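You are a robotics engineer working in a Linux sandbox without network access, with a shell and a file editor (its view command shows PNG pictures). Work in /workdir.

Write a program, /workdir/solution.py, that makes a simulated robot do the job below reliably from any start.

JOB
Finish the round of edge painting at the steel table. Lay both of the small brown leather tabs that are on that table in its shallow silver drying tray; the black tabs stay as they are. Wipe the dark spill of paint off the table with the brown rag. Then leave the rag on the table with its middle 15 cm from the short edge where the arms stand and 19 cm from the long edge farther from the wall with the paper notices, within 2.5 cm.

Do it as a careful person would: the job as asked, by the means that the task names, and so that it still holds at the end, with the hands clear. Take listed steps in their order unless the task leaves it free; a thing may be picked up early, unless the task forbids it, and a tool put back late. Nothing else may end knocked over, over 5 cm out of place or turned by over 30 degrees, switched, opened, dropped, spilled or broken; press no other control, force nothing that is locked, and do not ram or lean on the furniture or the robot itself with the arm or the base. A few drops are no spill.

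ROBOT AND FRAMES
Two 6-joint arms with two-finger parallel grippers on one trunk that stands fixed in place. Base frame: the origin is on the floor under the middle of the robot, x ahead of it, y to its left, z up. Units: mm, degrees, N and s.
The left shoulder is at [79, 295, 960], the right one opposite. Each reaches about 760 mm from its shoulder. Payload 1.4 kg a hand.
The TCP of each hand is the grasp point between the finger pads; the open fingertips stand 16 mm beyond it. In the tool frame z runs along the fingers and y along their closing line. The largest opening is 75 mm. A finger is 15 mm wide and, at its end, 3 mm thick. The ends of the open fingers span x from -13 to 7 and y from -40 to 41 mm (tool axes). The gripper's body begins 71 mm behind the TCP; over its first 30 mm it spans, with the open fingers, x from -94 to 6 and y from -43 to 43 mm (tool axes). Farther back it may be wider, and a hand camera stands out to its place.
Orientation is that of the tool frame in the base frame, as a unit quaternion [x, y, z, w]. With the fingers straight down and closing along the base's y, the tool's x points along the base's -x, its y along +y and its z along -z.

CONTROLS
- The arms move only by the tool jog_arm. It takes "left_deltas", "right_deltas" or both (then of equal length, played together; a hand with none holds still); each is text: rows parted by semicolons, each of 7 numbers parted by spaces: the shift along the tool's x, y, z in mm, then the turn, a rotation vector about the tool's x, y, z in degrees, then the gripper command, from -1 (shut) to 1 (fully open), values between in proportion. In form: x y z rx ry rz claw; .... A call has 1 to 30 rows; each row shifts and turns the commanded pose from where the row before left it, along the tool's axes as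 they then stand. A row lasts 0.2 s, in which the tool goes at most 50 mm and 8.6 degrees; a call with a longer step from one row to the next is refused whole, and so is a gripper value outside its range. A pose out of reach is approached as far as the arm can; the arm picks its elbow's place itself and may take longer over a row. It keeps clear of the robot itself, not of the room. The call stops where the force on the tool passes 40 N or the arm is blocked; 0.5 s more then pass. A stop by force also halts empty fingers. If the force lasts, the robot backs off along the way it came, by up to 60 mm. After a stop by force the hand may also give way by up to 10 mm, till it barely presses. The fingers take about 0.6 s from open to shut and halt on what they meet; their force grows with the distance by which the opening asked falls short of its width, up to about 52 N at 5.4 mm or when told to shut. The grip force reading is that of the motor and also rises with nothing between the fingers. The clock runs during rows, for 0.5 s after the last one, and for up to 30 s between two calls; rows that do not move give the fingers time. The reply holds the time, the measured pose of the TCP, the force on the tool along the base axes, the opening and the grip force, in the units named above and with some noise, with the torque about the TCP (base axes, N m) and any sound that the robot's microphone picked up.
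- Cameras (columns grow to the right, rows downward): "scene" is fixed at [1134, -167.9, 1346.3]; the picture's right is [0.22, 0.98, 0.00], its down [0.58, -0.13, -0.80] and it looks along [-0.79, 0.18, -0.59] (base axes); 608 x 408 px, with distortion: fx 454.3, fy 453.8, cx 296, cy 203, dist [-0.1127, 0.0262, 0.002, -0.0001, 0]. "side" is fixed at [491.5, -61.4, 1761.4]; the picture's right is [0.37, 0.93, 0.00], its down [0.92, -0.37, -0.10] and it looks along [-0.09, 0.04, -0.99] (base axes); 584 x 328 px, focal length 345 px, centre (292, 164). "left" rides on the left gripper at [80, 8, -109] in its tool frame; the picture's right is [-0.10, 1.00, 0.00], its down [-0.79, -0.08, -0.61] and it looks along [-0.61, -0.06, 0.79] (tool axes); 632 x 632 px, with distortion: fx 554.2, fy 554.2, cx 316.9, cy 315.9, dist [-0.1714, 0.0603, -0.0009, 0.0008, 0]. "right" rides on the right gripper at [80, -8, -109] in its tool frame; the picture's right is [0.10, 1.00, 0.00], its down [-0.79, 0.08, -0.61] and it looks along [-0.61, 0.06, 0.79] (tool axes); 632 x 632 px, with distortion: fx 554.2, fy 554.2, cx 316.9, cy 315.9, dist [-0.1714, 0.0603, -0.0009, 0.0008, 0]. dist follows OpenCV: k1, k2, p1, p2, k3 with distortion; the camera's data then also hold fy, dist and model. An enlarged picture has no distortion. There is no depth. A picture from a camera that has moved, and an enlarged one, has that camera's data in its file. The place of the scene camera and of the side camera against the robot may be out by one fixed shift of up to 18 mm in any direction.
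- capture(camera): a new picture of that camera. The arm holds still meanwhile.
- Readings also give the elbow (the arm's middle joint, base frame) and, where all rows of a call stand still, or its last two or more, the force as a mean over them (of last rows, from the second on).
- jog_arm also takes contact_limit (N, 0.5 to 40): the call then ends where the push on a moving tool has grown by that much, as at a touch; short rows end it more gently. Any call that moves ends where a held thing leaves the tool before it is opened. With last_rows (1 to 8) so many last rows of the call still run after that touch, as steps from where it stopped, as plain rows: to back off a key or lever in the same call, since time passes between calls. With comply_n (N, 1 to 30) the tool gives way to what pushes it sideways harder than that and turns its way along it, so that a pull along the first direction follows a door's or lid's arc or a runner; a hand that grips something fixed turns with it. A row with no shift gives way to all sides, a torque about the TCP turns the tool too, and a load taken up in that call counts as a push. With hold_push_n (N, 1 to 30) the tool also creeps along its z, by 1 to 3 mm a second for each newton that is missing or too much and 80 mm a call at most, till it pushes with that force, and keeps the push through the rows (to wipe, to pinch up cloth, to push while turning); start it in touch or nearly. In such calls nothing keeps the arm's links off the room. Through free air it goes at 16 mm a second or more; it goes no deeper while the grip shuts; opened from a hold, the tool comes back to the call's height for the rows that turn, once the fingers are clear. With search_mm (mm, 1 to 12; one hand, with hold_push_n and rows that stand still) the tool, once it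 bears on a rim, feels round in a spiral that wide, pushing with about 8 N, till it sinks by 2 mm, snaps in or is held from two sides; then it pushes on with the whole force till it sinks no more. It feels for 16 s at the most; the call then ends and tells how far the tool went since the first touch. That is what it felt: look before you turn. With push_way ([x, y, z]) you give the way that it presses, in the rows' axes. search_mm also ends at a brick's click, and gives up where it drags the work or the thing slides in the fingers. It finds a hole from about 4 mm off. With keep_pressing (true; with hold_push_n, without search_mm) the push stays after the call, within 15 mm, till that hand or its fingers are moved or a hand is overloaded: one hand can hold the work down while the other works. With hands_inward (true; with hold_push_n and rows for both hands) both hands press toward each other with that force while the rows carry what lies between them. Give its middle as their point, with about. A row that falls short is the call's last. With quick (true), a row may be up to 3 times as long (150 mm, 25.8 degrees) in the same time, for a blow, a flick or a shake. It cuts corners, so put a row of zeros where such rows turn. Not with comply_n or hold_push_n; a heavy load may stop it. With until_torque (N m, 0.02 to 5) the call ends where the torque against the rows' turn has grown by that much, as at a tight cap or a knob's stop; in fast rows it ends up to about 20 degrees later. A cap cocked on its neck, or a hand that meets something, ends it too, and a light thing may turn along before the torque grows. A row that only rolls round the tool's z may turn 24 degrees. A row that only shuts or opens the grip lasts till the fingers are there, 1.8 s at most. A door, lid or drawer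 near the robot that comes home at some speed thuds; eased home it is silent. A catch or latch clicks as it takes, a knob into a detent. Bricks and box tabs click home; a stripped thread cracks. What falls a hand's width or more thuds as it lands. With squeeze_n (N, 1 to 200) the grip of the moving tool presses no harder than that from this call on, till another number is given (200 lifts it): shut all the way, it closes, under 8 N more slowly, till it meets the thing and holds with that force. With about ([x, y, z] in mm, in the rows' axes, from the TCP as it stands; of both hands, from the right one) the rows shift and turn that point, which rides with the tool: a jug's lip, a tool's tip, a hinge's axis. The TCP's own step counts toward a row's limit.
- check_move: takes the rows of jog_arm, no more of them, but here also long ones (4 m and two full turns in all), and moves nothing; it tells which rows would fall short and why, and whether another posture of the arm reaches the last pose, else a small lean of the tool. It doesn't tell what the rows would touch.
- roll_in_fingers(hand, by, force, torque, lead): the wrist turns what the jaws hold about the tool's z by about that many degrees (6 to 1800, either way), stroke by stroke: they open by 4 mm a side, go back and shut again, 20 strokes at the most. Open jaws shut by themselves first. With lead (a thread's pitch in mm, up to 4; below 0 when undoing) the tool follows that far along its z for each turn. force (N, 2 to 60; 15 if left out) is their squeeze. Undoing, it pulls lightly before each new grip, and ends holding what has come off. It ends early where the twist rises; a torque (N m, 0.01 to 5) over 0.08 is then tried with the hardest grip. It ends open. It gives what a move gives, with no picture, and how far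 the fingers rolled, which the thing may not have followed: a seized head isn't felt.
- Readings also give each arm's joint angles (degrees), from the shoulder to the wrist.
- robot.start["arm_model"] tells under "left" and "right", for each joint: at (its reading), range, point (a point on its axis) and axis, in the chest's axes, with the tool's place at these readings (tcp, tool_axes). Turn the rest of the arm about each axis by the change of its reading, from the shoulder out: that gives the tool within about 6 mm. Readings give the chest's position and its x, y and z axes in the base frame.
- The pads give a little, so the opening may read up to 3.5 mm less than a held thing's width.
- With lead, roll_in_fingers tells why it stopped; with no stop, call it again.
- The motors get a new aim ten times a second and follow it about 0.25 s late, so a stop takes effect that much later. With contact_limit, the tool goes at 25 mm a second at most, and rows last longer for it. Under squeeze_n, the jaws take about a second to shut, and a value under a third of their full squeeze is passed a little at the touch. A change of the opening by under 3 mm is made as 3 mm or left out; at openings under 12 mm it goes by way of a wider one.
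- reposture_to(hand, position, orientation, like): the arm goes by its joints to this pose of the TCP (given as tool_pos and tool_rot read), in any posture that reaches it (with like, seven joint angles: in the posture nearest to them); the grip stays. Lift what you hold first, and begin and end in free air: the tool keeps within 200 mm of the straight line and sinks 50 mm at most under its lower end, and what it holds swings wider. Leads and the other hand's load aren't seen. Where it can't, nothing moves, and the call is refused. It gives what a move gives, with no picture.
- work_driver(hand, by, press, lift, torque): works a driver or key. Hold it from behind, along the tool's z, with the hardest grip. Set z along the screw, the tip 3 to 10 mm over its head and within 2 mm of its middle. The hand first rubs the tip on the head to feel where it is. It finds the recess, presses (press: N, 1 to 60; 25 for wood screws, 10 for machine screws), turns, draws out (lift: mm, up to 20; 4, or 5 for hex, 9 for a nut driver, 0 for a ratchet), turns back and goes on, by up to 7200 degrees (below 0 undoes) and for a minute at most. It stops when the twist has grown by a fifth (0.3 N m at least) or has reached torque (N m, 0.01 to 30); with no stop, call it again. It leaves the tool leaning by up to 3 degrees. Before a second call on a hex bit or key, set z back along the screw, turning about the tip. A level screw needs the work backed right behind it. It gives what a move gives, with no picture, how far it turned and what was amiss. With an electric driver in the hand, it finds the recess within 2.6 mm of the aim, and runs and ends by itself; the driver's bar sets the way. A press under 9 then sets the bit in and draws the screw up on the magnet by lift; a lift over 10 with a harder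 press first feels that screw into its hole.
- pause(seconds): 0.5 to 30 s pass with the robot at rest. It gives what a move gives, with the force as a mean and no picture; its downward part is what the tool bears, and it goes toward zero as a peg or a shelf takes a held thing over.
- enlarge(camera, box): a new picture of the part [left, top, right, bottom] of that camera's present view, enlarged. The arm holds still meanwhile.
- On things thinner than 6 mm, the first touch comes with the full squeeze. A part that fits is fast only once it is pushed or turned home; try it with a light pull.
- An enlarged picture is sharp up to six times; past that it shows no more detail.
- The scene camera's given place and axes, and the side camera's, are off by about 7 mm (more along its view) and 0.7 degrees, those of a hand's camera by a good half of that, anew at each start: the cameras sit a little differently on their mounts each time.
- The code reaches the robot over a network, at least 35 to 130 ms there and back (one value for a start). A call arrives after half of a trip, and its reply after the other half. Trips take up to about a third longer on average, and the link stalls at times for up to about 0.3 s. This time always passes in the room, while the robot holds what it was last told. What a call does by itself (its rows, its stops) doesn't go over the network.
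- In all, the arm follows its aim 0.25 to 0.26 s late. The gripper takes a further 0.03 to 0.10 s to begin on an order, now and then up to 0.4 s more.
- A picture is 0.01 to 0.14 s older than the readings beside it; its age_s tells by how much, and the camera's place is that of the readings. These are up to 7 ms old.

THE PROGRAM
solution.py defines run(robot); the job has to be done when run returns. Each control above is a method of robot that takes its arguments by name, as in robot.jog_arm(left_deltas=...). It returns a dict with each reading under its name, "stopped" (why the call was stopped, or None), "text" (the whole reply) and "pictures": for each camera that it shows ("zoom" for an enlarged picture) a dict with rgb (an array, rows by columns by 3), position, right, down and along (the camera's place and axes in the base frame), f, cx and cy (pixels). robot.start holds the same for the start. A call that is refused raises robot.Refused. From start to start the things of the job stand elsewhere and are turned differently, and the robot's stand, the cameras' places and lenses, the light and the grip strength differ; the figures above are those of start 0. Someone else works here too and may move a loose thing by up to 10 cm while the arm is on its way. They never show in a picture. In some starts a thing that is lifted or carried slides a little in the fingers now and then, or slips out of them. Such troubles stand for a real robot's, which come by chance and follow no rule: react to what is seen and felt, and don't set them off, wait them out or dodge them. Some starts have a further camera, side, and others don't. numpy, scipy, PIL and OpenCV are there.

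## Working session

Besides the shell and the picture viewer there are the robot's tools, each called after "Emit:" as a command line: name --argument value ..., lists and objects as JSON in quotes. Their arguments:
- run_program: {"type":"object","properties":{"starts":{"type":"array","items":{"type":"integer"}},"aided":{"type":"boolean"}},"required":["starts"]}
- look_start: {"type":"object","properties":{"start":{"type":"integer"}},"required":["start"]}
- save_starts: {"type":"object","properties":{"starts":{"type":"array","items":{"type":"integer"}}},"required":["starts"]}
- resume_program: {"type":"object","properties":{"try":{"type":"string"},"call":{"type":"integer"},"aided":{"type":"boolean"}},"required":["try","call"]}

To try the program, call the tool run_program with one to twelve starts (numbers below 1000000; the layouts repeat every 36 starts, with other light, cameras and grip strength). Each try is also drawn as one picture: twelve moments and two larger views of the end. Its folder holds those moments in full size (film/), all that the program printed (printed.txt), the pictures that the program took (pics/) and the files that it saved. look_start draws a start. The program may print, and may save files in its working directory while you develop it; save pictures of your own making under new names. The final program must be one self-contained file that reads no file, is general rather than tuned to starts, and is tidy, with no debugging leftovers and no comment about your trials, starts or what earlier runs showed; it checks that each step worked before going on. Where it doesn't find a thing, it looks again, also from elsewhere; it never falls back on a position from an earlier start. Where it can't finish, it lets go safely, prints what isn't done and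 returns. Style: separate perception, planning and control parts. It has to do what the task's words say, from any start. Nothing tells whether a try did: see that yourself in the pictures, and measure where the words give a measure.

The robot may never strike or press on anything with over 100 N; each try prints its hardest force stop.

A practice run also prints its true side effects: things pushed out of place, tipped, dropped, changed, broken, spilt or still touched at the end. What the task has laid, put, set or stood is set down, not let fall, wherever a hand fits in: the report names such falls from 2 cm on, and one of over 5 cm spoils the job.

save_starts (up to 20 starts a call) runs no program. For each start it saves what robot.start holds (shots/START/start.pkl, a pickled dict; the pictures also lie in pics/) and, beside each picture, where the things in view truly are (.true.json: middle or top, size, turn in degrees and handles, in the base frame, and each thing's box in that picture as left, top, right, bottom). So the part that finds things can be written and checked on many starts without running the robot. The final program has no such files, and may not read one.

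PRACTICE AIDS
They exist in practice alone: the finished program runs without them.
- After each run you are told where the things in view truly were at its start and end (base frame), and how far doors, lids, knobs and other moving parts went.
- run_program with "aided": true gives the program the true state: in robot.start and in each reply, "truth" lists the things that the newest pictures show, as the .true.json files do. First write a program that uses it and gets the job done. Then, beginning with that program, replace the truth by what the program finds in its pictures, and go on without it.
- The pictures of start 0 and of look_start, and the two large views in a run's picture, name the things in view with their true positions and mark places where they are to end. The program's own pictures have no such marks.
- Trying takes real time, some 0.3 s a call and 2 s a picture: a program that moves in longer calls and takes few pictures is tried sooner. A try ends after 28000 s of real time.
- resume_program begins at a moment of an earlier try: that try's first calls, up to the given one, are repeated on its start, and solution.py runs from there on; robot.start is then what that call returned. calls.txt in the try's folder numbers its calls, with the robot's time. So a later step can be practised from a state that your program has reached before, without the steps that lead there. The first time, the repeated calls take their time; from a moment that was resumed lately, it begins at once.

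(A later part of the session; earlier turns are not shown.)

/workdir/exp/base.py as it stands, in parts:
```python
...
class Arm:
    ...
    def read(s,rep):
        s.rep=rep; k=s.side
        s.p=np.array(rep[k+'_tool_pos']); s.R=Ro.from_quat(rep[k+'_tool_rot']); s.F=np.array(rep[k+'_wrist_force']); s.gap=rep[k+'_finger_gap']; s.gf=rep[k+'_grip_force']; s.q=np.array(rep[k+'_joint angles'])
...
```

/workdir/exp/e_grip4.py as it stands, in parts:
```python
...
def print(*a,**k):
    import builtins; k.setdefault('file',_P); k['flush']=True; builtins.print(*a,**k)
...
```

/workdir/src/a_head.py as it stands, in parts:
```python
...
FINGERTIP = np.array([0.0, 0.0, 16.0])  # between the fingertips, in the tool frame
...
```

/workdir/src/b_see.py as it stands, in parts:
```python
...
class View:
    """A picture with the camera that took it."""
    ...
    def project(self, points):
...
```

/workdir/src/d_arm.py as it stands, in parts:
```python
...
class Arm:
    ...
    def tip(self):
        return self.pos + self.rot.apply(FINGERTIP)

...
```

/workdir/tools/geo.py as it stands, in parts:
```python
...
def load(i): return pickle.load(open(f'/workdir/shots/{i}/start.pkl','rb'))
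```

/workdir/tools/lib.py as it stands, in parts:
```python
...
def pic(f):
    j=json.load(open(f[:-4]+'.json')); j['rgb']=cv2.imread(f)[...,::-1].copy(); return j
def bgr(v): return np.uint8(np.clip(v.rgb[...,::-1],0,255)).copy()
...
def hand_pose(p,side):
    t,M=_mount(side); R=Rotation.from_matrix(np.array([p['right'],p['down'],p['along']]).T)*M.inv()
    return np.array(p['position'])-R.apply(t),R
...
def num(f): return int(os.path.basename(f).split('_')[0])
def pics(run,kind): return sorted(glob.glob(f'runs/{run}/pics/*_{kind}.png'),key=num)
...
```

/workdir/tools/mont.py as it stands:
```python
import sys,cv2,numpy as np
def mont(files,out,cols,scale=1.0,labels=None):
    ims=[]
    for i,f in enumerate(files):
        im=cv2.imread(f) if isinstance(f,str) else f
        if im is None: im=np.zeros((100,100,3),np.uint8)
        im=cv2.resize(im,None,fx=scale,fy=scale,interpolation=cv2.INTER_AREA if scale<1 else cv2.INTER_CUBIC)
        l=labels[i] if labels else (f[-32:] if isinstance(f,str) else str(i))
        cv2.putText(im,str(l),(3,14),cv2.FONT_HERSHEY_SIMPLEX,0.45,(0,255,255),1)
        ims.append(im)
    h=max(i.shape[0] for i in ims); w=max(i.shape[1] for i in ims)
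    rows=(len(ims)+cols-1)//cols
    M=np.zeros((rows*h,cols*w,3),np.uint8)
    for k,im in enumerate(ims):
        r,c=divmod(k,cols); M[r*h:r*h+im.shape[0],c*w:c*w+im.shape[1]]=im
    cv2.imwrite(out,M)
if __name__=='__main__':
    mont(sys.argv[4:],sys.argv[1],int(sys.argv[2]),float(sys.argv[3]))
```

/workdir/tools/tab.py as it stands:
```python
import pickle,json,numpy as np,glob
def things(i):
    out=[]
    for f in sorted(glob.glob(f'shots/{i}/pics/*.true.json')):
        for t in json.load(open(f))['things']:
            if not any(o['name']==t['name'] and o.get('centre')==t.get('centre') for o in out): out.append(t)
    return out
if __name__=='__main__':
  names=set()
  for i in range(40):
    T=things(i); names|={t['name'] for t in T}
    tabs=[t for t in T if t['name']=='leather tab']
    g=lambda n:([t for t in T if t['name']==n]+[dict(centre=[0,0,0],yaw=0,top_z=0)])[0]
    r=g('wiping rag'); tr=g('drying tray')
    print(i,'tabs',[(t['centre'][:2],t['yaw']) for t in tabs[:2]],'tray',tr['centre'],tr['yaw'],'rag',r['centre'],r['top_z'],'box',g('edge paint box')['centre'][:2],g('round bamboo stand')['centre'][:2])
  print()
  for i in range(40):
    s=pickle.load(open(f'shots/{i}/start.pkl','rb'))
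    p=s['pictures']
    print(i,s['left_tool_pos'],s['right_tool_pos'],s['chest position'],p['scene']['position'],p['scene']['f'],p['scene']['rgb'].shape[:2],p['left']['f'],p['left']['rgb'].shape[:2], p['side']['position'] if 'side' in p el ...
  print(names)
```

```bash
cd /workdir; ls -la --time-style=full-iso runs/027_*/trace.txt solution.py | cut -c30-; cut -c1-170 runs/027_start5/trace.txt | grep -v "travel\|drag_to\|find_tray\|measure_box\|tabs_in_tray" | head -130
```

```text
8 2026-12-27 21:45:17.846740710 +0000 runs/027_start0/trace.txt
8 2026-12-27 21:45:20.862740837 +0000 runs/027_start1/trace.txt
4 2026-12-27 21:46:36.766744039 +0000 runs/027_start10/trace.txt
7 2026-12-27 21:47:02.306745116 +0000 runs/027_start12/trace.txt
9 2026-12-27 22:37:43.274873379 +0000 runs/027_start5/trace.txt
2 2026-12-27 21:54:39.554764402 +0000 runs/027_start7/trace.txt
7 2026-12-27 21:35:14.501633771 +0000 solution.py
[  6    8.8] measure_camera_offset -> [-1.9 -0.   1.5]
[ 16   15.3] fit_tab -> Flat([427.8   6.3 756.7] yaw 88 tilt [-4.5 -2.6])
[ 18   15.3] fit_tab -> Flat([420.1   1.9 757. ] yaw 88 tilt [ 0. -0.])
[ 22   18.6] choose_pinch Pinch(yaw 0 spot [0. 0.] gap 22.0 m 2.9 lean 0)
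[ 25   21.9] fit_tab -> Flat([416.    4.8 757.6] yaw 88 tilt [ 0.5 -0.4])
[ 38   36.7] sink_to False right tip [416.1   4.8 763.9] lag [2.3 1.1 4.1] gap 21.8 lean 0
[ 40   36.7] fit_tab -> Flat([416.3   4.6 756.8] yaw 88 tilt [ 0.5 -0.4])
[ 40   36.7] is_over True [0.2 0.4 7.1] Pinch(yaw 0 spot [0. 0.] gap 22.0 m 3.0 lean 0)
[ 47   43.8] sink_to True right tip [415.9   5.3 753.3] lag [ 2.6  2.3 14.3] gap 21.8 lean 1
[ 49   47.8] set_gap None right tip [414.9   4.4 752.9] lag [ 1.7  1.5 17.9] gap 14.7 lean 0
[ 50   49.5] set_gap None right tip [414.9   4.4 752.9] lag [ 1.7  1.5 17.9] gap 14.9 lean 0
[ 52   51.9] is_brown_at -> True
[ 52   51.9] pick_up tip [411.5   0.3 786.3] lag [-1.9 -2.3 -9.7] gap 14.9 lean 2
[ 57   56.1]    STOP stopped in row 13 (right hand): the held thing left the tool; the comm [478.3, -103.9, 798.8] []
[ 58   57.9] set_gap None right tip [ 479.6 -103.6  783. ] lag [0.  0.  0.1] gap 0.0 lean 5
[ 58   57.9] carry_over tip [ 479.6 -103.6  783. ] lag [0.  0.  0.1] gap 0.0 lean 5
[ 59   59.7] set_gap None right tip [ 479.6 -103.6  783. ] lag [0.  0.  0.1] gap 0.0 lean 5
[ 61   61.8] let_go None right tip [ 467.4 -108.9  835.2] lag [-0.8  0.  -3.8] gap 0.0 lean 4
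[ 70   68.5] fit_tab -> Flat([462.6 -86.3 763.5] yaw 29 tilt [ 1.6 -0.4])
[ 74   71.2] choose_pinch Pinch(yaw 0 spot [0. 0.] gap 22.0 m -0.0 lean 0)
[ 77   74.7] fit_tab -> Flat([462.4 -85.5 762.9] yaw 29 tilt [ 1.7 -0.5])
[ 90   97.0] sink_to False right tip [462.5 -85.2 768.5] lag [ 2.3 -0.9  2.7] gap 19.7 lean 1
[ 92   97.0] fit_tab -> Flat([462.6 -84.2 763. ] yaw 29 tilt [ 1.7 -0.5])
[ 92   97.0] is_over True [-0.9 -0.7  5.6] Pinch(yaw 0 spot [0. 0.] gap 22.0 m 0.0 lean 0)
[ 98  105.5] sink_to True right tip [464.5 -82.9 761.1] lag [ 5.2  0.5 13.2] gap 22.7 lean 1
[100  108.8] set_gap None right tip [464.9 -84.  758.9] lag [ 5.6 -0.6 15. ] gap 0.0 lean 1
[101  110.6] set_gap None right tip [464.8 -84.  758.9] lag [ 5.5 -0.6 15. ] gap 0.0 lean 1
[101  110.6] pick_up TROUBLE the fingers missed the tab
[102  112.4] set_gap None right tip [464.8 -83.9 758.9] lag [ 5.5 -0.5 15. ] gap 0.0 lean 1
[104  115.1] let_go None right tip [448.4 -93.9 834.5] lag [ 0.6 -4.4 -4.5] gap 0.0 lean 1
[113  121.7] fit_tab -> Flat([464.5 -87.7 760.5] yaw 42 tilt [ 8.9 -6.3])
[117  124.3] choose_pinch Pinch(yaw 270 spot [ 0. -0.] gap 37.0 m -1.8 lean -6)
[120  127.7] fit_tab -> Flat([464.7 -92.7 759.8] yaw 42 tilt [ 9.  -5.8])
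[131  146.9] sink_to False right tip [465.5 -93.7 765. ] lag [ 1.4 -0.   1.8] gap 37.8 lean 6
[133  146.9] fit_tab -> Flat([464.8 -91.2 759.2] yaw 42 tilt [ 9.  -5.8])
[133  146.9] is_over False [ 1.2 -1.6  5.8] Pinch(yaw 270 spot [ 0. -0.] gap 37.0 m -1.5 lean -6)
[135  150.2] sink_to False right tip [466.4 -91.9 766.6] lag [ 1.9 -0.4  4. ] gap 34.9 lean 6
[137  150.2] fit_tab -> Flat([463.5 -90.5 759. ] yaw 43 tilt [ 9.  -5.8])
[137  150.2] is_over True [1.8 0.8 7.7] Pinch(yaw 270 spot [ 0. -0.] gap 37.0 m -1.5 lean -6)
[143  157.9] sink_to True right tip [464.5 -90.7 758.5] lag [ 4.2  2.2 13.8] gap 37.8 lean 6
[145  161.5] set_gap None right tip [466.8 -86.5 756.5] lag [ 6.6  6.1 15.8] gap 0.6 lean 7
[146  163.3] set_gap None right tip [466.8 -86.5 756.5] lag [ 6.6  6.1 15.8] gap 0.6 lean 7
[148  165.5] is_brown_at -> True
[148  165.5] pick_up tip [459.7 -91.8 787.9] lag [-1.9 -0.5 -8. ] gap 0.6 lean 8
[153  168.7] carry_over tip [ 573.9 -247.   796.3] lag [ 0.8 -1.9  6.3] gap 0.6 lean 7
[155  171.1] set_gap None right tip [ 576.5 -246.7  795.8] lag [ 3.3 -1.6  5.8] gap 0.6 lean 7
[166  184.2] sink_to True right tip [ 575.1 -246.6  755.1] lag [ 4.4 -0.4 13.3] gap 0.6 lean 7
[168  187.4] set_gap None right tip [ 573.9 -250.2  759.3] lag [2.9 0.  7. ] gap 24.6 lean 16
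[170  190.2] let_go None right tip [ 556.5 -250.9  832.4] lag [-1.6  0.6 -7.2] gap 24.6 lean 16
[180  197.2] fit_tab -> Flat([458.8 -89.8 759.7] yaw 53 tilt [ 7.5 -4.8])
[184  199.8] choose_pinch Pinch(yaw 0 spot [0. 0.] gap 22.0 m -1.8 lean 0)
[187  202.5] fit_tab -> Flat([456.6 -87.2 759.5] yaw 53 tilt [ 7.9 -4.9])
[197  214.3] sink_to False right tip [458.2 -88.2 766.6] lag [ 1.4 -1.5  4.7] gap 21.0 lean 9
[199  214.3] fit_tab -> Flat([455.4 -86.  758.3] yaw 53 tilt [ 7.9 -4.9])
[199  214.3] is_over False [-0.3 -2.1  8.8] Pinch(yaw 0 spot [0. 0.] gap 22.0 m 0.0 lean 0)
[202  217.6] sink_to False right tip [456.4 -86.9 764.8] lag [ 1.  -2.3  3.4] gap 21.0 lean 9
[204  217.6] fit_tab -> Flat([455.1 -85.2 758.4] yaw 53 tilt [ 7.9 -4.9])
[204  217.6] is_over True [-0.8 -0.9  6.7] Pinch(yaw 0 spot [0. 0.] gap 22.0 m 0.0 lean 0)
[209  222.9] sink_to True right tip [457.  -83.8 759.1] lag [ 7.6  1.8 12.2] gap 21.0 lean 9
[211  226.3] set_gap None right tip [456.5 -84.6 756.9] lag [ 7.5  0.5 13.9] gap 0.6 lean 8
[212  228.1] set_gap None right tip [456.5 -84.6 756.9] lag [ 7.5  0.5 13.9] gap 0.6 lean 8
[213  230.2] pick_up TROUBLE the tab did not come up with the hand
[214  232.0] set_gap None right tip [451.7 -92.7 787.3] lag [-3.3 -2.  -8. ] gap 0.4 lean 9
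[215  233.2] let_go None right tip [445.8 -97.2 834.8] lag [ 0.3 -1.5 -4.4] gap 0.4 lean 9
[224  240.2] fit_tab -> Flat([448.3 -85.  760.7] yaw 61 tilt [14.6 -8. ])
[230  242.9] choose_pinch Pinch(yaw 0 spot [0. 0.] gap 22.0 m -1.3 lean 6)
[233  245.8] fit_tab -> Flat([447.  -85.3 760. ] yaw 61 tilt [15.2 -7.4])
[241  255.1] sink_to False right tip [450.1 -85.4 769.5] lag [-2.2 -3.9 -3.2] gap 21.0 lean 18
[243  255.1] fit_tab -> Flat([446.2 -84.1 759.5] yaw 61 tilt [15.2 -7.4])
[243  255.1] is_over True [-0.7 -1.  10.6] Pinch(yaw 0 spot [0. 0.] gap 22.0 m 0.0 lean 6)
[249  261.4] sink_to True right tip [447.7 -82.  761.4] lag [ 2.8 -1.   5.4] gap 21.0 lean 18
[251  266.0] set_gap None right tip [446.2 -80.9 759.3] lag [ 2.2 -0.4  7.2] gap 0.0 lean 18
[252  267.8] set_gap None right tip [446.2 -80.9 759.2] lag [ 2.2 -0.4  7.1] gap 0.0 lean 18
[252  267.8] pick_up TROUBLE the fingers missed the tab
[253  269.6] set_gap None right tip [446.2 -80.9 759.2] lag [ 2.2 -0.4  7.1] gap 0.0 lean 18
[255  272.3] let_go None right tip [431.7 -88.2 836.1] lag [-1.2 -1.6 -3.7] gap 0.0 lean 18
[264  279.5] fit_tab -> Flat([443.9 -84.4 762.2] yaw 67 tilt [ 12.6 -10.7])
[268  282.2] choose_pinch Pinch(yaw 270 spot [ 0. -0.] gap 37.0 m -1.9 lean -12)
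[271  284.9] fit_tab -> Flat([444.  -90.1 759.7] yaw 67 tilt [13.  -9.8])
[278  297.2] sink_to False right tip [444.4 -91.8 771.8] lag [ 0.8 -0.2  6.3] gap 34.9 lean 13
[280  297.2] fit_tab -> Flat([443.1 -88.2 758.2] yaw 67 tilt [13.  -9.8])
[280  297.2] is_over False [ 1.5 -2.  14. ] Pinch(yaw 270 spot [ 0. -0.] gap 37.0 m -1.5 lean -12)
[285  305.1] sink_to False right tip [444.1 -89.1 764.2] lag [1.4 0.1 4.9] gap 34.9 lean 13
[287  305.1] fit_tab -> Flat([443.1 -87.5 758.8] yaw 67 tilt [13.  -9.8])
[287  305.1] is_over True [ 0.5 -0.8  5.6] Pinch(yaw 270 spot [ 0. -0.] gap 37.0 m -1.5 lean -12)
[292  312.2] sink_to True right tip [445.5 -86.7 757.8] lag [ 3.9 -0.1 13.4] gap 37.8 lean 13
[294  315.8] set_gap None right tip [443.3 -85.8 756.8] lag [ 1.7  0.3 16.4] gap 12.6 lean 13
[295  317.6] set_gap None right tip [443.  -84.1 754.1] lag [ 1.3  2.  13.7] gap 0.0 lean 13
[295  317.6] pick_up TROUBLE the fingers missed the tab
[296  319.4] set_gap None right tip [442.8 -84.2 754.1] lag [ 1.2  1.9 13.7] gap 0.0 lean 13
[298  322.3] let_go None right tip [430.3 -91.1 838.3] lag [-0.2  1.2 -1.1] gap 0.0 lean 13
[307  329.5] fit_tab -> Flat([443.1 -58.3 761.8] yaw 69 tilt [3.9 2.7])
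[311  332.2] choose_pinch Pinch(yaw 0 spot [0. 0.] gap 22.0 m -0.2 lean 0)
[314  334.8] fit_tab -> Flat([440.1 -56.4 762.6] yaw 69 tilt [4.3 2.7])
[331  353.5] sink_to False right tip [440.5 -55.4 765.8] lag [2.1 0.4 3.4] gap 21.0 lean 3
[333  353.5] fit_tab -> Flat([440.5 -55.6 761.9] yaw 69 tilt [4.3 2.7])
[333  353.5] is_over True [-0.8  0.4  3.9] Pinch(yaw 0 spot [0. 0.] gap 22.0 m 0.0 lean 0)
[339  359.7] sink_to True right tip [441.3 -54.  758.1] lag [ 3.2  0.6 12.7] gap 21.0 lean 3
[341  363.7] set_gap None right tip [443.  -54.2 757. ] lag [ 5.1  0.4 15.6] gap 14.7 lean 2
[342  365.4] set_gap None right tip [442.8 -54.3 757. ] lag [ 4.9  0.3 15.6] gap 15.1 lean 2
[344  367.6] is_brown_at -> True
[344  367.6] pick_up tip [438.7 -58.8 789.8] lag [-1.5 -2.9 -6.1] gap 15.1 lean 4
[349  370.5]    STOP stopped in row 9 (right hand): the held thing left the tool; the comma [501.9, -150.5, 800.2] []
[350  372.3] set_gap None right tip [ 503.  -150.   784.2] lag [-0.2  0.2 -0.1] gap 0.0 lean 5
[350  372.3] carry_over tip [ 503.  -150.   784.2] lag [-0.2  0.2 -0.1] gap 0.0 lean 5
[351  374.1] set_gap None right tip [ 502.9 -150.   784.1] lag [-0.3  0.2 -0.2] gap 0.0 lean 5
[352  375.2] let_go None right tip [ 488.1 -154.3  833. ] lag [-2.   0.4 -6. ] gap 0.0 lean 4
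[361  382.5] fit_tab -> None
[365  385.2] fit_tab -> None
[369  389.1] fit_tab -> None
[377  393.7] fit_tab -> None
[381  396.4] fit_tab -> None
[385  400.3] fit_tab -> None
[392  405.1] fit_tab -> Flat([364.9 -70.4 755.3] yaw 73 tilt [0.1 0.5])
[396  407.6] choose_pinch Pinch(yaw 0 spot [-0.  -0.5] gap 21.0 m 1.7 lean -6)
[399  410.7] fit_tab -> Flat([361.6 -67.3 754.6] yaw 73 tilt [0.5 0. ])
[407  420.6] sink_to False right tip [361.1 -69.2 765.6] lag [-2.6 -1.1  4.7] gap 21.0 lean 6
[409  420.6] fit_tab -> Flat([361.3 -67.5 753.5] yaw 73 tilt [0.5 0. ])
[409  420.6] is_over True [-0.2  0.3 11.9] Pinch(yaw 0 spot [-0.  -0.5] gap 21.0 m 1.9 lean -6)
[417  428.9] sink_to True right tip [362.6 -68.2 750.6] lag [ 2.8  4.9 13.7] gap 21.0 lean 6
[419  432.3] set_gap None right tip [361.4 -68.1 750.2] lag [ 1.7  4.9 17.3] gap 14.9 lean 5
[420  434.1] set_gap None right tip [361.6 -68.3 750.2] lag [ 1.9  4.7 17.3] gap 15.1 lean 5
[421  436.8]    STOP stopped in row 9 (right hand): the held thing left the tool; the comma [356.2, -73.7, 804.4] ['heard: thud, thud']
[421  436.8] pick_up TROUBLE the right arm was stopped in row 9 (right hand): the held thing left the tool; the commanded pose is now the measured one
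[422  438.6] set_gap None right tip [355.3 -75.5 788.5] lag [0. 0. 0.] gap 0.0 lean 7
[423  439.7] let_go None right tip [344.4 -84.1 834.6] lag [-0.7 -0.8 -4.6] gap 0.0 lean 8
[432  447.6] fit_tab -> None
[436  450.4] fit_tab -> None
[440  454.3] fit_tab -> None
[456  467.9] fit_tab -> None
```

```bash
cd /workdir; cut -c1-170 runs/027_start12/trace.txt | grep  "tabs_in_tray\|carry_over\|choose\|let_go" | head; echo;  cut -c1-170 runs/027_start1/trace.txt | grep -v "travel\|drag_to\|find_tray\|measure_box" | sed -n 4,50p
```

```text
[  7    9.1] tabs_in_tray [] box (array([ 416.1, -218.6,  750. ]), 19362)
[ 21   19.2] choose_pinch Pinch(yaw 0 spot [0. 0.] gap 22.0 m 2.8 lean 0)
[ 59   53.1] carry_over tip [ 585.  -298.9  798.5] lag [ 4.8 -0.4  8.4] gap 15.1 lean 13
[ 78   77.0] let_go None right tip [ 561.6 -299.2  833.4] lag [-0.9 -0.5 -6. ] gap 25.2 lean 12
[ 80   77.0] tabs_in_tray [array([-76.8,  -4.8, -14. ])] box (array([ 415.1, -227.7,  750. ]), 12978)
[ 97   87.9] choose_pinch Pinch(yaw 180 spot [-0. -0.] gap 22.0 m -0.3 lean -6)
[136  134.6] carry_over tip [ 582.  -294.   791.6] lag [-3.9 -1.1  1.6] gap 15.1 lean 18
[152  155.6] let_go None right tip [ 568.3 -293.7  830.7] lag [-3.7  0.8 -9. ] gap 25.2 lean 17
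[154  155.6] tabs_in_tray [array([-73.5,  -4.9, -14. ])] box (array([ 411. , -230.5,  750. ]), 14016)
[269  220.0] let_go None right tip [320.6 172.7 881.5] lag [ 0.7  1.9 -6.6] gap 75.0 lean 29

[ 17   15.6] fit_tab -> Flat([422.3 -13.8 755.5] yaw 88 tilt [-0.1 -0.2])
[ 21   18.8] choose_pinch Pinch(yaw 0 spot [0. 0.] gap 22.0 m 2.9 lean 0)
[ 24   22.1] fit_tab -> Flat([420.4 -13.  755.1] yaw 89 tilt [ 0.2 -0.7])
[ 38   37.7] sink_to False right tip [420.4 -13.  761.8] lag [-0.  -0.1  3.6] gap 21.4 lean 0
[ 40   37.7] fit_tab -> Flat([420.3 -13.7 754.8] yaw 88 tilt [ 0.2 -0.7])
[ 40   37.7] is_over True [ 0.9 -0.   7. ] Pinch(yaw 0 spot [0. 0.] gap 22.0 m 3.0 lean 0)
[ 47   45.0] sink_to True right tip [420.8 -13.8 751.4] lag [ 0.8  1.8 13.8] gap 21.8 lean 0
[ 49   48.3] set_gap None right tip [421.  -13.7 751.1] lag [ 1.1  1.9 17.5] gap 15.0 lean 0
[ 50   50.1] set_gap None right tip [421.2 -13.8 751.2] lag [ 1.3  1.8 17.6] gap 15.4 lean 0
[ 52   52.5] is_brown_at -> True
[ 52   52.5] pick_up tip [416.6 -18.9 786.1] lag [-3.2 -2.9 -9.9] gap 15.4 lean 1
[ 59   57.8] carry_over tip [ 562.3 -245.2  794.3] lag [0.5 0.4 4.3] gap 15.4 lean 6
[ 61   60.2] set_gap None right tip [ 562.3 -245.3  794.3] lag [0.5 0.3 4.3] gap 15.4 lean 6
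[ 73   75.2] sink_to True right tip [ 564.5 -245.3  752.6] lag [ 2.7  0.6 16.3] gap 15.4 lean 7
[ 74   78.0] set_gap None right tip [ 565.9 -245.1  755.6] lag [ 4.   0.9 19.3] gap 25.3 lean 7
[ 76   80.9] let_go None right tip [ 547.9 -247.4  833.9] lag [-1.1 -0.  -5.2] gap 25.3 lean 6
[ 78   80.9] tabs_in_tray [array([-41.7,  -4.5, -14. ])] box (array([ 374. , -177.6,  750. ]), 18185)
[114  101.5] fit_tab -> None
[118  104.4] fit_tab -> Flat([372.  -78.9 754.6] yaw -48 tilt [ -0.  -40.8])
[122  107.7] choose_pinch Pinch(yaw 180 spot [-0. -0.] gap 22.0 m -1.4 lean -18)
[125  111.6] fit_tab -> Flat([372.7 -80.3 755.1] yaw -59 tilt [-0.5 -0.9])
[131  123.4] sink_to False right tip [375.5 -84.4 767.4] lag [0.  1.1 2.6] gap 19.8 lean 18
[133  123.4] fit_tab -> Flat([372.2 -80.9 754.7] yaw -58 tilt [-0.5 -0.9])
[133  123.4] is_over True [-0.3 -1.  11.2] Pinch(yaw 180 spot [-0. -0.] gap 22.0 m 3.0 lean -18)
[141  135.4] sink_to True right tip [377.7 -82.9 753.8] lag [ 5.6  4.9 13. ] gap 20.2 lean 19
[143  139.8] set_gap None right tip [372.9 -86.7 753. ] lag [ 1.   1.3 16.2] gap 1.6 lean 19
[144  141.6] set_gap None right tip [372.9 -86.7 753. ] lag [ 1.   1.3 16.2] gap 1.6 lean 19
[146  143.9] is_brown_at -> False
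[146  143.9] pick_up TROUBLE the tab did not come up with the hand
[147  145.8] set_gap None right tip [366.8 -91.6 790.2] lag [-3.9 -2.9 -5.8] gap 1.6 lean 19
[157  158.3] sink_to True right tip [372.  -85.8 753.4] lag [-0.5 -0.1 13.2] gap 1.6 lean 19
[159  161.9] set_gap None right tip [378.2 -81.1 758.1] lag [2.  2.2 7.3] gap 25.3 lean 25
[161  164.7] let_go None right tip [363.5 -94.3 834.2] lag [-2.  -3.7 -6.2] gap 25.6 lean 24
[163  164.7] tabs_in_tray [array([-42.4,  -6.7, -14. ])] box (array([ 375.2, -179.3,  750. ]), 17828)
[170  173.3] fit_tab -> Flat([361.6 -85.3 755.4] yaw -54 tilt [ 3.8 -2.3])
[174  175.7] choose_pinch Pinch(yaw 180 spot [-0. -0.] gap 22.0 m 2.5 lean -6)
[177  180.1] fit_tab -> Flat([360.5 -86.7 755.6] yaw -54 tilt [ 3.1 -2. ])
[183  187.7] sink_to False right tip [362.1 -87.8 767.3] lag [0.5 1.6 3.4] gap 20.5 lean 6
[185  187.7] fit_tab -> Flat([360.6 -87.  755.4] yaw -54 tilt [ 3.1 -2. ])
[185  187.7] is_over True [ 0.7 -0.3 11.7] Pinch(yaw 180 spot [-0. -0.] gap 22.0 m 0.5 lean -6)
[194  196.8] sink_to True right tip [361.7 -89.4 751.6] lag [-2.  -0.2 11.7] gap 20.5 lean 6
[196  200.2] set_gap None right tip [363.7 -87.9 751.5] lag [-0.   1.4 15.6] gap 14.7 lean 6
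[197  202.0] set_gap None right tip [363.5 -88.  751.5] lag [-0.2  1.4 15.6] gap 15.0 lean 6
[199  204.3] is_brown_at -> True
[199  204.3] pick_up tip [360.7 -91.4 789.4] lag [-3.9 -2.7 -6.6] gap 15.4 lean 7
[210  210.9] carry_over tip [ 615.4 -245.7  795.8] lag [0.1 1.4 5.7] gap 15.4 lean 19
[212  213.3] set_gap None right tip [ 615.5 -245.7  795.8] lag [0.2 1.4 5.7] gap 15.4 lean 19
```

```bash
cd /workdir; python3 - <<'EOF'
import json,glob
f=sorted(glob.glob('shots/0/pics/*.true.json')); print(f)
j=json.load(open([x for x in f if 'right' in x][0])); 
t=j if isinstance(j,list) else j.get('things',j)
print(len(t)); 
for x in t[:3]: print(x)
EOF
ls runs/027_start5/pics | sed -n 1,60p | tr '\n' ' '
```

```text
['shots/0/pics/000_left.true.json', 'shots/0/pics/000_right.true.json', 'shots/0/pics/000_scene.true.json', 'shots/0/pics/000_side.true.json']
16
{'name': 'leather tab', 'centre': [392.0, -85.0, 751.0], 'size': [31.0, 16.0, 2.0], 'yaw': -90.0, 'tilt': 0, 'foot_top_z': [750.0, 752.0], 'box': [302, 234, 346, 257]}
{'name': 'drying tray', 'centre': [600.0, -245.0, 758.0], 'size': [180.0, 130.0, 16.0], 'yaw': 0.0, 'tilt': 0, 'foot_top_z': [750.0, 766.0], 'box': [52, 336, 198, 484]}
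{'name': 'leather tab', 'centre': [410.0, -10.0, 751.0], 'size': [31.0, 16.0, 2.0], 'yaw': 156.0, 'tilt': 0, 'foot_top_z': [750.0, 752.0], 'box': [401, 262, 436, 296]}
000_left.json 000_left.png 000_right.json 000_right.png 000_scene.json 000_scene.png 000_side.json 000_side.png 002_scene.json 002_scene.png 003_zoom.json 003_zoom.png 007_right.json 007_right.png 008_right.json 008_right.png 012_right.json 012_right.png 017_right.json 017_right.png 018_zoom.json 018_zoom.png 019_right.json 019_right.png 020_zoom.json 020_zoom.png 023_right.json 023_right.png 027_right.json 027_right.png 028_zoom.json 028_zoom.png 044_right.json 044_right.png 045_zoom.json 045_zoom.png 060_right.json 060_right.png 072_scene.json 072_scene.png 073_zoom.json 073_zoom.png 076_right.json 076_right.png 080_right.json 080_right.png 081_zoom.json 081_zoom.png 084_right.json 084_right.png 088_right.json 088_right.png 089_zoom.json 089_zoom.png 1000_left.json 1000_left.png 1002_scene.json 1002_scene.png 1003_side.json 1003_side.png 
```

```bash
cd /workdir; python3 - <<'EOF'
exec(open('tools/lib.py').read())
z=pics('027_start5','zoom'); print([num(f) for f in z][:40])
r=pics('027_start5','right'); print([num(f) for f in r][:50])
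EOF
python3 tools/mont.py view/a.png 4 0.55 $(for n in 080_right 088_right 089_zoom; do echo runs/027_start5/pics/$n.png; done) $(ls runs/027_start5/pics/1[0-9][0-9]_*.png | head -13)
```

```text
[3, 18, 20, 28, 45, 73, 81, 89, 107, 124, 132, 139, 155, 159, 198, 206, 214, 227, 232, 246, 253, 263, 273, 288, 295, 302, 312, 320, 334, 341, 348, 368, 390, 397, 401, 405, 413, 418, 422, 429]
[0, 7, 8, 12, 17, 19, 23, 27, 44, 60, 76, 80, 84, 88, 106, 127, 131, 135, 138, 154, 158, 172, 202, 205, 209, 213, 226, 231, 249, 252, 256, 262, 272, 291, 294, 298, 301, 311, 319, 337, 340, 344, 347, 367, 380, 393, 396, 400, 404, 409]
```

View /workdir/view/a.png

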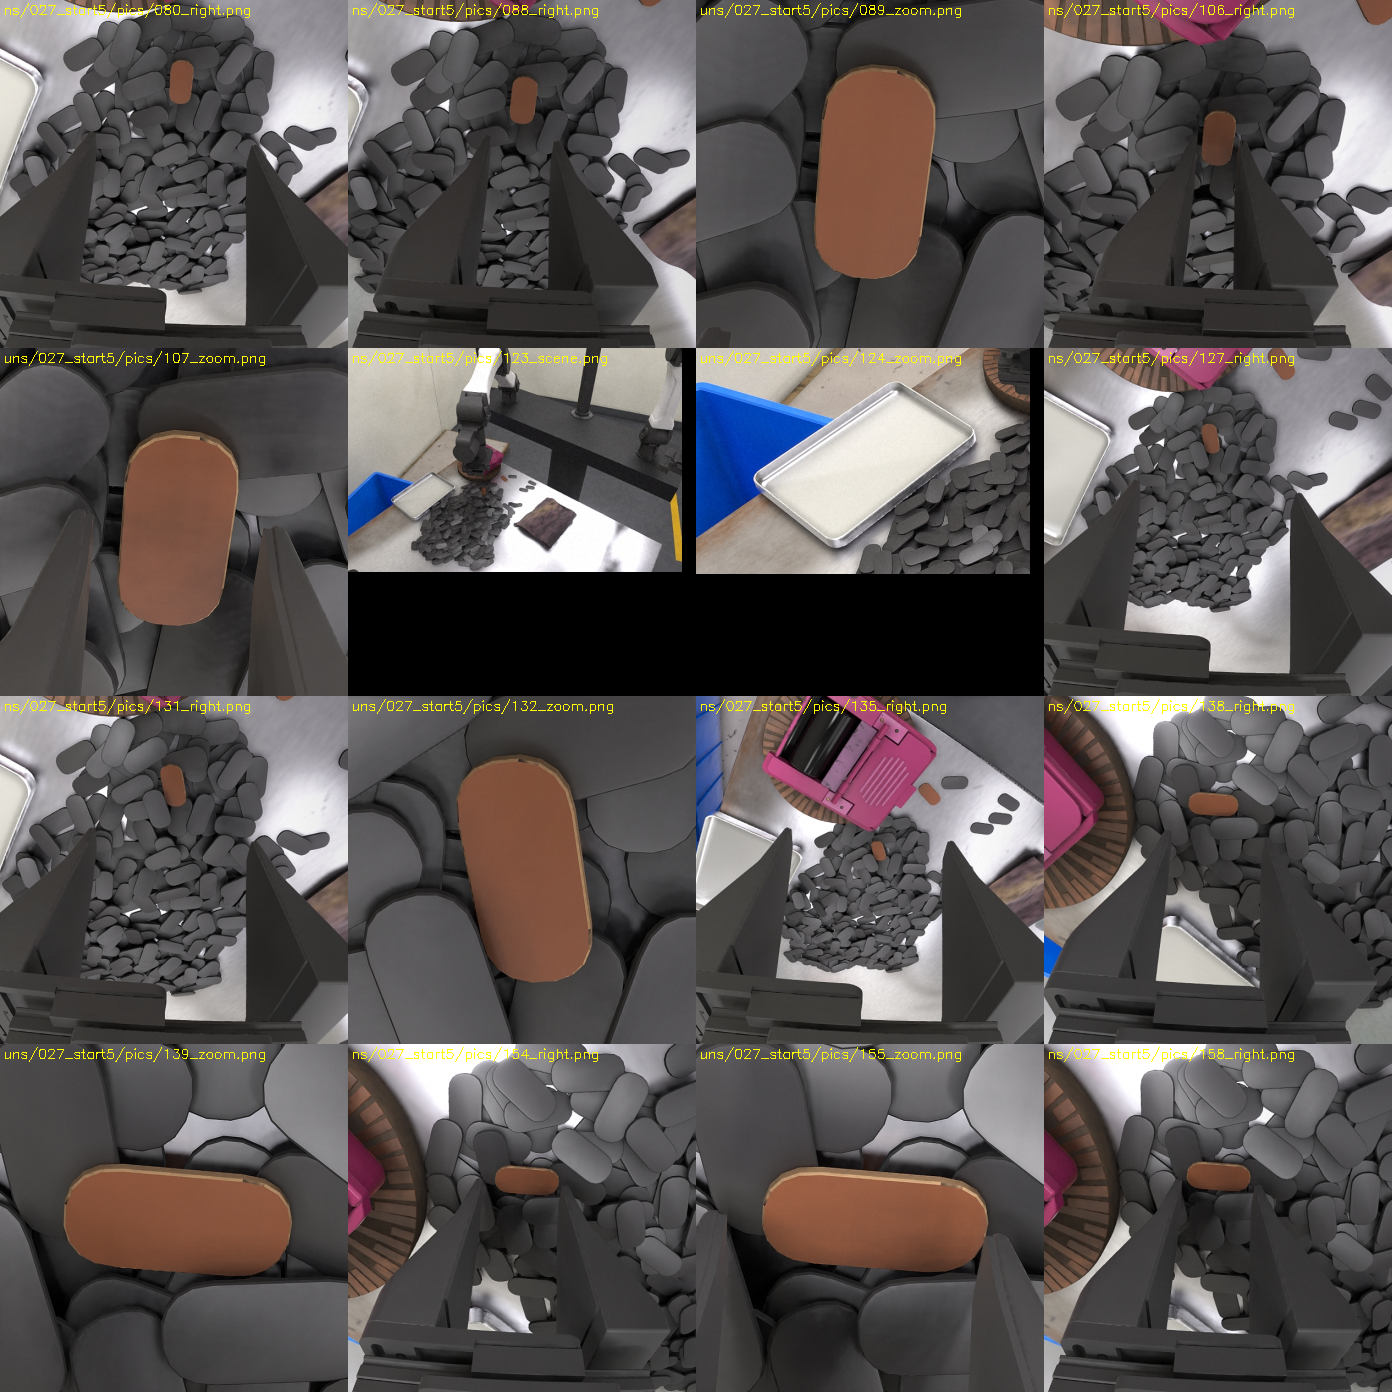

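```bash
cd /workdir; for d in 022_start1 022_start5 022_start7 023_start1 023_start5 023_start7 025_start1; do echo == $d; cut -c1-170 runs/$d/res.txt; done
```

```text
== 022_start1
== 022_start5
== 022_start7
== 023_start1
sq 12 un -4 rise -0.6 gap 15.0 moved -0 0 tilt 2 dz 0.6 tilt 1.0 held 15.0 
sq  3 un -100 rise 0.7 gap 15.0 moved -0 1 tilt 5 dz -2.1 tilt 3.0 held 15.4 
sq  7 un  0 rise 0.3 gap 15.0 moved -0 0 tilt 1 TROUBLE in row 4 (right hand): the held thing left t 0.0 [387.   30.5 781.5]
sq  5 un  8 rise 0.5 gap 15.4 moved -0 2 tilt 7 TROUBLE in row 13 (right hand): the held thing left  0.0 [387.4 -22.9 789. ]
sq  5 un  8 rise -0.0 gap 15.0 moved 0 2 tilt 11 TROUBLE in row 19 (right hand): the held thing left  0.0 [388.1  -7.3 789.1]
sq  3 un -100 rise 0.1 gap 15.4 moved -2 0 tilt 171 TROUBLE in row 5 (right hand): the held thing left t 0.0 [379.5 -45.  782.8]
gone [ 27.2 116.5   9.9]
== 023_start5
sq 12 un -4 rise -0.5 gap 13.0 moved -0 4 tilt 34 TROUBLE in row 6 (right hand): the held thing left t 1.3 [411.3   0.9 760.4]
sq  7 un  0 rise -0.4 gap 15.3 moved 4 3 tilt 13 dz -1.2 tilt 13.0 held 15.1 
sq  5 un  8 rise 0.4 gap 0.0 moved 0 -1 tilt 2 TROUBLE  0.0 [409.8 -32.3 754.6]
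sq  3 un -100 rise -2.8 gap 0.0 moved -1 0 tilt 0 TROUBLE  0.0 [411.1 -47.3 755.7]
sq 12 un -4 rise -1.3 gap 0.0 moved 0 0 tilt 0 TROUBLE  0.0 [417.5 -42.7 756.4]
gone [ 8.1 49.5  6. ]
== 023_start7
sq  5 un  8 rise 0.5 gap 1.8 moved 0 7 tilt 90 dz -2.2 tilt 91.0 held 1.8 
TROUBLE where it was 0.0 [387.8  10.7 771.9]
sq 12 un -4 rise -0.1 gap 14.5 moved 0 3 tilt 15 TROUBLE in row 4 (right hand): the held thing left t 0.0 [386.6  33.8 777.1]
TROUBLE where it was 0.0 [384.1  -0.3 781.2]
TROUBLE where it was 0.0 [384.7  -1.2 781.1]
TROUBLE where it was 0.0 [405.1   6.5 816. ]
no further brown tab was found
== 025_start1
sq   2 gap 15.4 z 753.0 tilt 8 held 15.4 tilt 7.0 
sq   1 gap 15.4 z 751.0 tilt 2 held 15.4 tilt 4.0 
sq   2 gap 15.4 z 752.0 tilt 1 held 15.4 tilt 3.0 
sq 200 gap 14.4 z 751.0 tilt 1 held 14.4 tilt 1.0 
sq  12 gap 15.0 z 751.0 tilt 0 held 15.0 tilt 1.0 
sq  12 gap 15.0 z 752.0 tilt 5 held 15.0 tilt 5.0 
sq   2 gap 15.4 z 752.0 tilt 179 held 15.4 tilt 179.0 
sq   1 gap 15.4 z 752.0 tilt 179 TROUBLE n row 9 (left hand): the held thin 0.0 [ 0.2  2.3 36.4] flew [ -9.2 -13.3 -35.4] dist 16 0.0
sq 200 gap 14.4 z 752.0 tilt 1 held 14.4 tilt 2.0 
sq 200 gap 14.4 z 751.0 tilt 0 held 14.4 tilt 1.0 
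sq   1 gap 15.0 z 752.0 tilt 7 held 15.0 tilt 8.0 
sq   2 gap 15.4 z 752.0 tilt 2 held 15.4 tilt 3.0 
sq  12 gap 15.0 z 751.0 tilt 3 held 15.0 tilt 3.0 
sq   1 gap 15.4 z 751.0 tilt 1 held 15.4 tilt 1.0 
sq  12 gap 14.7 z 752.0 tilt 1 held 14.7 tilt 1.0 
sq 200 gap 14.4 z 751.0 tilt 0 held 14.4 tilt 1.0 
sq   2 gap 15.4 z 751.0 tilt 0 held 15.4 tilt 1.0 
sq   2 gap 15.4 z 751.0 tilt 1 TROUBLE n row 6 (left hand): the held thin 0.0 [64.8  4.2 34.6] flew [ 50.2  -1.2 -33.6] dist 50 0.0
sq  12 gap 14.7 z 753.0 tilt 6 held 14.7 tilt 8.0 
sq 200 gap 14.4 z 752.0 tilt 5 held 14.4 tilt 5.0 
sq   1 gap 15.4 z 751.0 tilt 0 held 15.4 tilt 1.0 
sq 200 gap 14.4 z 752.0 tilt 2 held 14.4 tilt 2.0 
sq  12 gap 14.7 z 754.0 tilt 12 held 14.7 tilt 14.0 
sq   1 gap 15.4 z 756.0 tilt 6 held 15.4 tilt 6.0 
sq   2 gap 15.0 z 752.0 tilt 174 held 15.0 tilt 173.0 
sq  12 gap 14.7 z 752.0 tilt 175 held 15.0 tilt 179.0 
sq 200 gap 14.1 z 755.0 tilt 162 held 14.1 tilt 163.0 
sq   1 gap 15.4 z 752.0 tilt 178 held 15.4 tilt 177.0 TROUBLE n row 3 (left hand): the held thin 0.0 [ 3.3  5.2 13.6] flew [  0.7  -0.2 -12.6] dist 1 180.0
sq   2 gap 15.4 z 751.0 tilt 179 held 15.4 tilt 178.0 
```

```bash
cd /workdir; cat > tools/held.py <<'EOF'
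exec(open('/workdir/tools/lib.py').read())
import re
def held_crops(run):
    out=[]
    lines=open(f'runs/{run}/trace.txt').read().split('\n')
    calls=[l for l in open(f'runs/{run}/calls.txt')]
    for i,l in enumerate(lines):
        if 'is_brown_at' in l:
            t=float(l[5:11].strip(' ]')); 
            res='lost' if any('STOP' in x for x in lines[i:i+3]) else 'kept'
            fs=[f for f in pics(run,'right') if abs(json.load(open(f[:-4]+'.json')).get('t',-9)-t)<0.11]
            out.append((l[:12],res,fs,t))
    return out
if __name__=='__main__':
    print(json.load(open('runs/027_start5/pics/060_right.json')))
    print(open('runs/027_start5/calls.txt').read()[:300])
EOF
python3 tools/held.py
```

```text
{'position': [410.6, -82.8, 909.2], 'right': [-0.9963, -0.0653, -0.0569], 'down': [-0.0866, 0.7688, 0.6336], 'along': [0.0023, 0.6361, -0.7715], 'f': 554.2, 'cx': 316.9, 'cy': 315.9, 'fy': 554.2, 'dist': [-0.1714, 0.0603, -0.0009, 0.0008, 0], 'model': 'radial', 'age_s': 0.04}
1 2.2 s jog_arm
2 2.3 s capture
3 5.5 s enlarge
4 5.6 s check_move
5 8.8 s jog_arm
6 8.9 s capture
7 9.1 s capture
8 10.4 s jog_arm
9 10.4 s check_move
10 13.2 s jog_arm
11 13.3 s capture
12 13.4 s check_move
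13 13.5 s check_move
14 15.3 s jog_arm
15 15.3 s capture
16 15.5 s enlarge
17 15.8 s captur
```

```bash
cd /workdir; cat > tools/held.py <<'EOF'
exec(open('/workdir/tools/lib.py').read())
import sys
ims=[]
for run in sys.argv[1:]:
    zs={num(f) for f in pics(run,'zoom')}
    for f in pics(run,'right'):
        p=pic(f); pos,R=hand_pose(p,'right'); tip=pos+R.apply(FINGERTIP)
        if num(f)+1 in zs or not 775<tip[2]<795: continue
        v=View(p); c=np.int32(v.project(tip)); im=bgr(v)[c[1]-80:c[1]+70,c[0]-60:c[0]+60]
        im=cv2.resize(np.uint8(255*(im/255.)**0.7),None,fx=2.2,fy=2.2,interpolation=cv2.INTER_CUBIC); cv2.putText(im,f"{run[4:]} {num(f)}",(2,14),0,0.5,(0,255,255),1); ims.append(im)
while len(ims)%6: ims.append(ims[0]*0)
cv2.imwrite('view/a.png',np.vstack([np.hstack(ims[i:i+6]) for i in range(0,len(ims),6)]))
EOF
python3 tools/held.py 027_start7 027_start10 027_start5 027_start12 027_start1 027_start0
```

```text
(no output)
```

View /workdir/view/a.png

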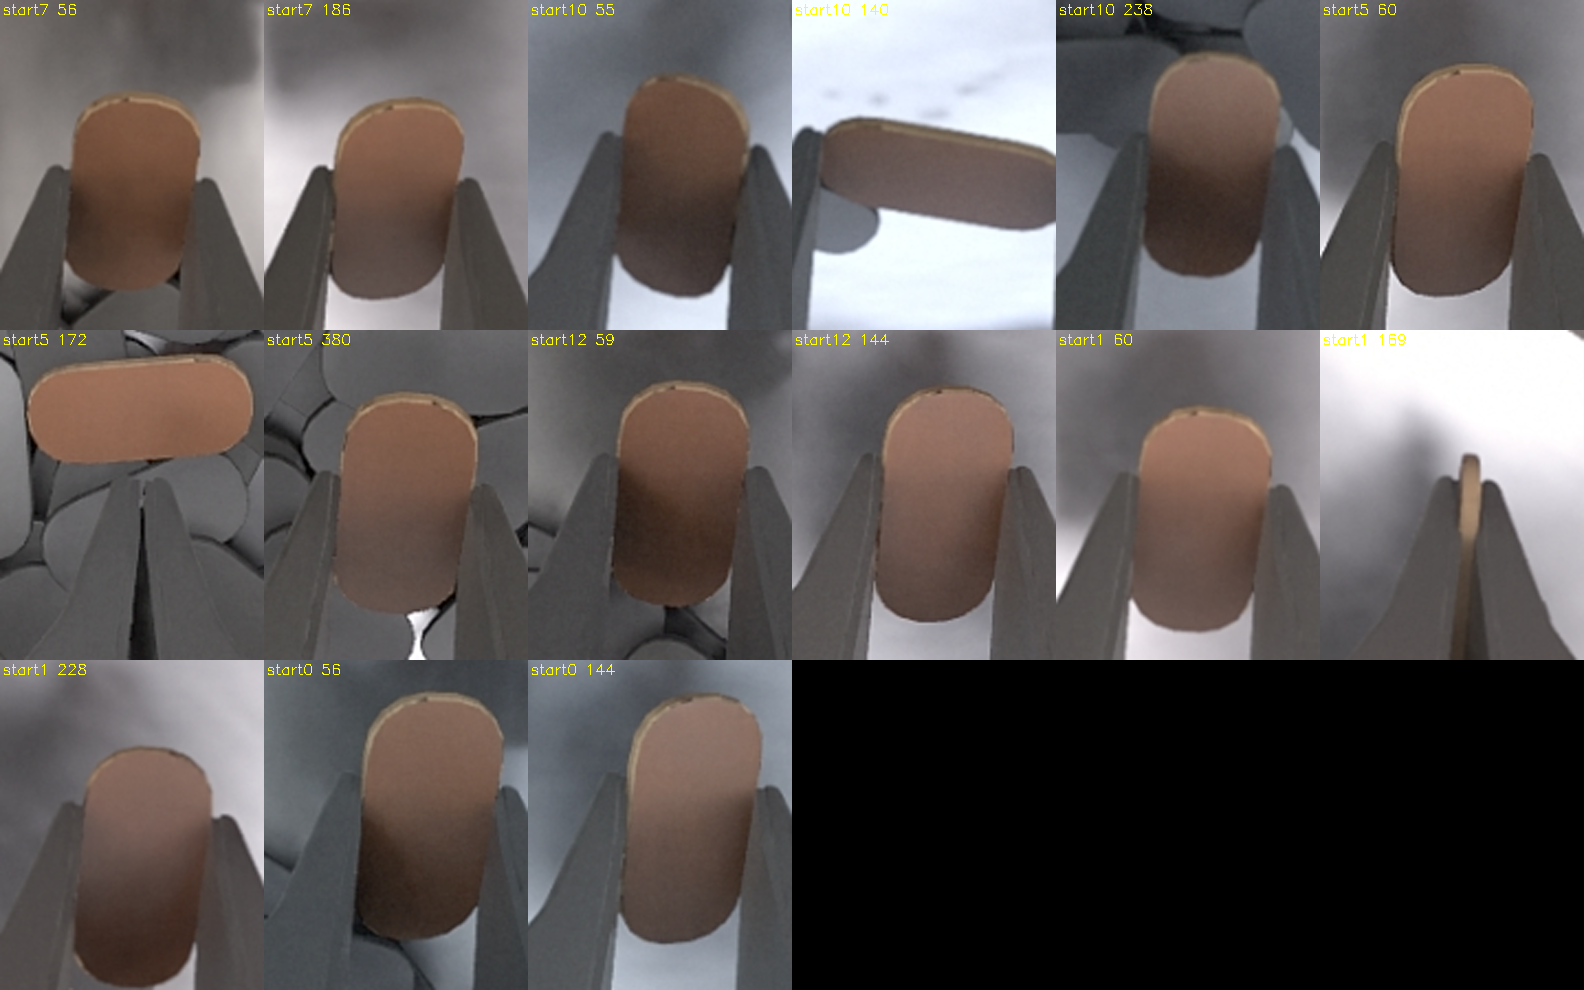

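```bash
cd /workdir; grep -n -B3 -A4 "STOP" runs/017_start10/trace.txt runs/017_start12/trace.txt | cut -c1-200 | head -50; awk '$2>139 && $2<147' runs/027_start1/calls.txt
```

```text
runs/017_start10/trace.txt-63-[199  179.8] fit_tab -> Flat([408.7 -30.  756. ] yaw 57 tilt [-0.2 -0.1])
runs/017_start10/trace.txt-64-[199  179.8] is_over True [-0.8 -0.7 12.9] Pinch(yaw 0 spot [-0.  -0.8] gap 21.5 m 0.0 lean 0)
runs/017_start10/trace.txt-65-[208  188.8] sink_to True right tip [409.8 -29.6 752.6] lag [ 3.5  1.4 18. ] gap 20.9 lean 1
runs/017_start10/trace.txt:66:[209  190.7]    STOP stopped in row 5 (right hand): the held thing left the tool; the comma [408.4, -30.6, 770.0] []
runs/017_start10/trace.txt-67-[209  190.7] pick_up TROUBLE the right arm was stopped in row 5 (right hand): the held thing left the tool; the commanded pose is now the measured one
runs/017_start10/trace.txt-68-[211  193.2] let_go None right tip [400.3 -38.6 830.2] lag [ 1.7 -0.5 -8.8] gap 1.4 lean 0
runs/017_start10/trace.txt-69-[212  193.2] find_tray -> Flat([ 653. -191.  766.] yaw 0 tilt [0. 0.])
runs/017_start10/trace.txt-70-[213  193.2] tabs_in_tray [] box [ 455.3 -124.6  808. ]
--
runs/017_start12/trace.txt-19-[ 46   43.4] pick_up tip [467.  -67.3 785.3] lag [ -2.   -2.8 -10.7] gap 14.6 lean 1
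runs/017_start12/trace.txt-20-[ 52   46.7] carry_over tip [ 600.5 -282.6  787. ] lag [-2.3 -1.5 -2.9] gap 14.6 lean 23
runs/017_start12/trace.txt-21-[ 53   46.7] find_tray -> Flat([ 650. -280.  766.] yaw 0 tilt [0. 0.])
runs/017_start12/trace.txt:22:[ 63   59.8]    STOP stopped in row 3 (right hand): the held thing left the tool; the comma [600.9, -282.2, 764.6] []
runs/017_start12/trace.txt-23-[ 63   59.8] sink_to TROUBLE the right arm was stopped in row 3 (right hand): the held thing left the tool; the commanded pose is now the measured one
runs/017_start12/trace.txt-24-[ 63   59.8] let_go TROUBLE the right arm was stopped in row 3 (right hand): the held thing left the tool; the commanded pose is now the measured one
runs/017_start12/trace.txt-25-[ 65   62.5] let_go None right tip [ 593.6 -282.5  829.3] lag [ -1.5   0.  -11.2] gap 1.7 lean 25
runs/017_start12/trace.txt-26-[ 66   62.5] find_tray -> Flat([ 643. -279.  766.] yaw 0 tilt [0. 0.])
143 139.8 s jog_arm
144 141.6 s jog_arm
145 143.9 s jog_arm
146 144.0 s capture
147 145.8 s jog_arm
```

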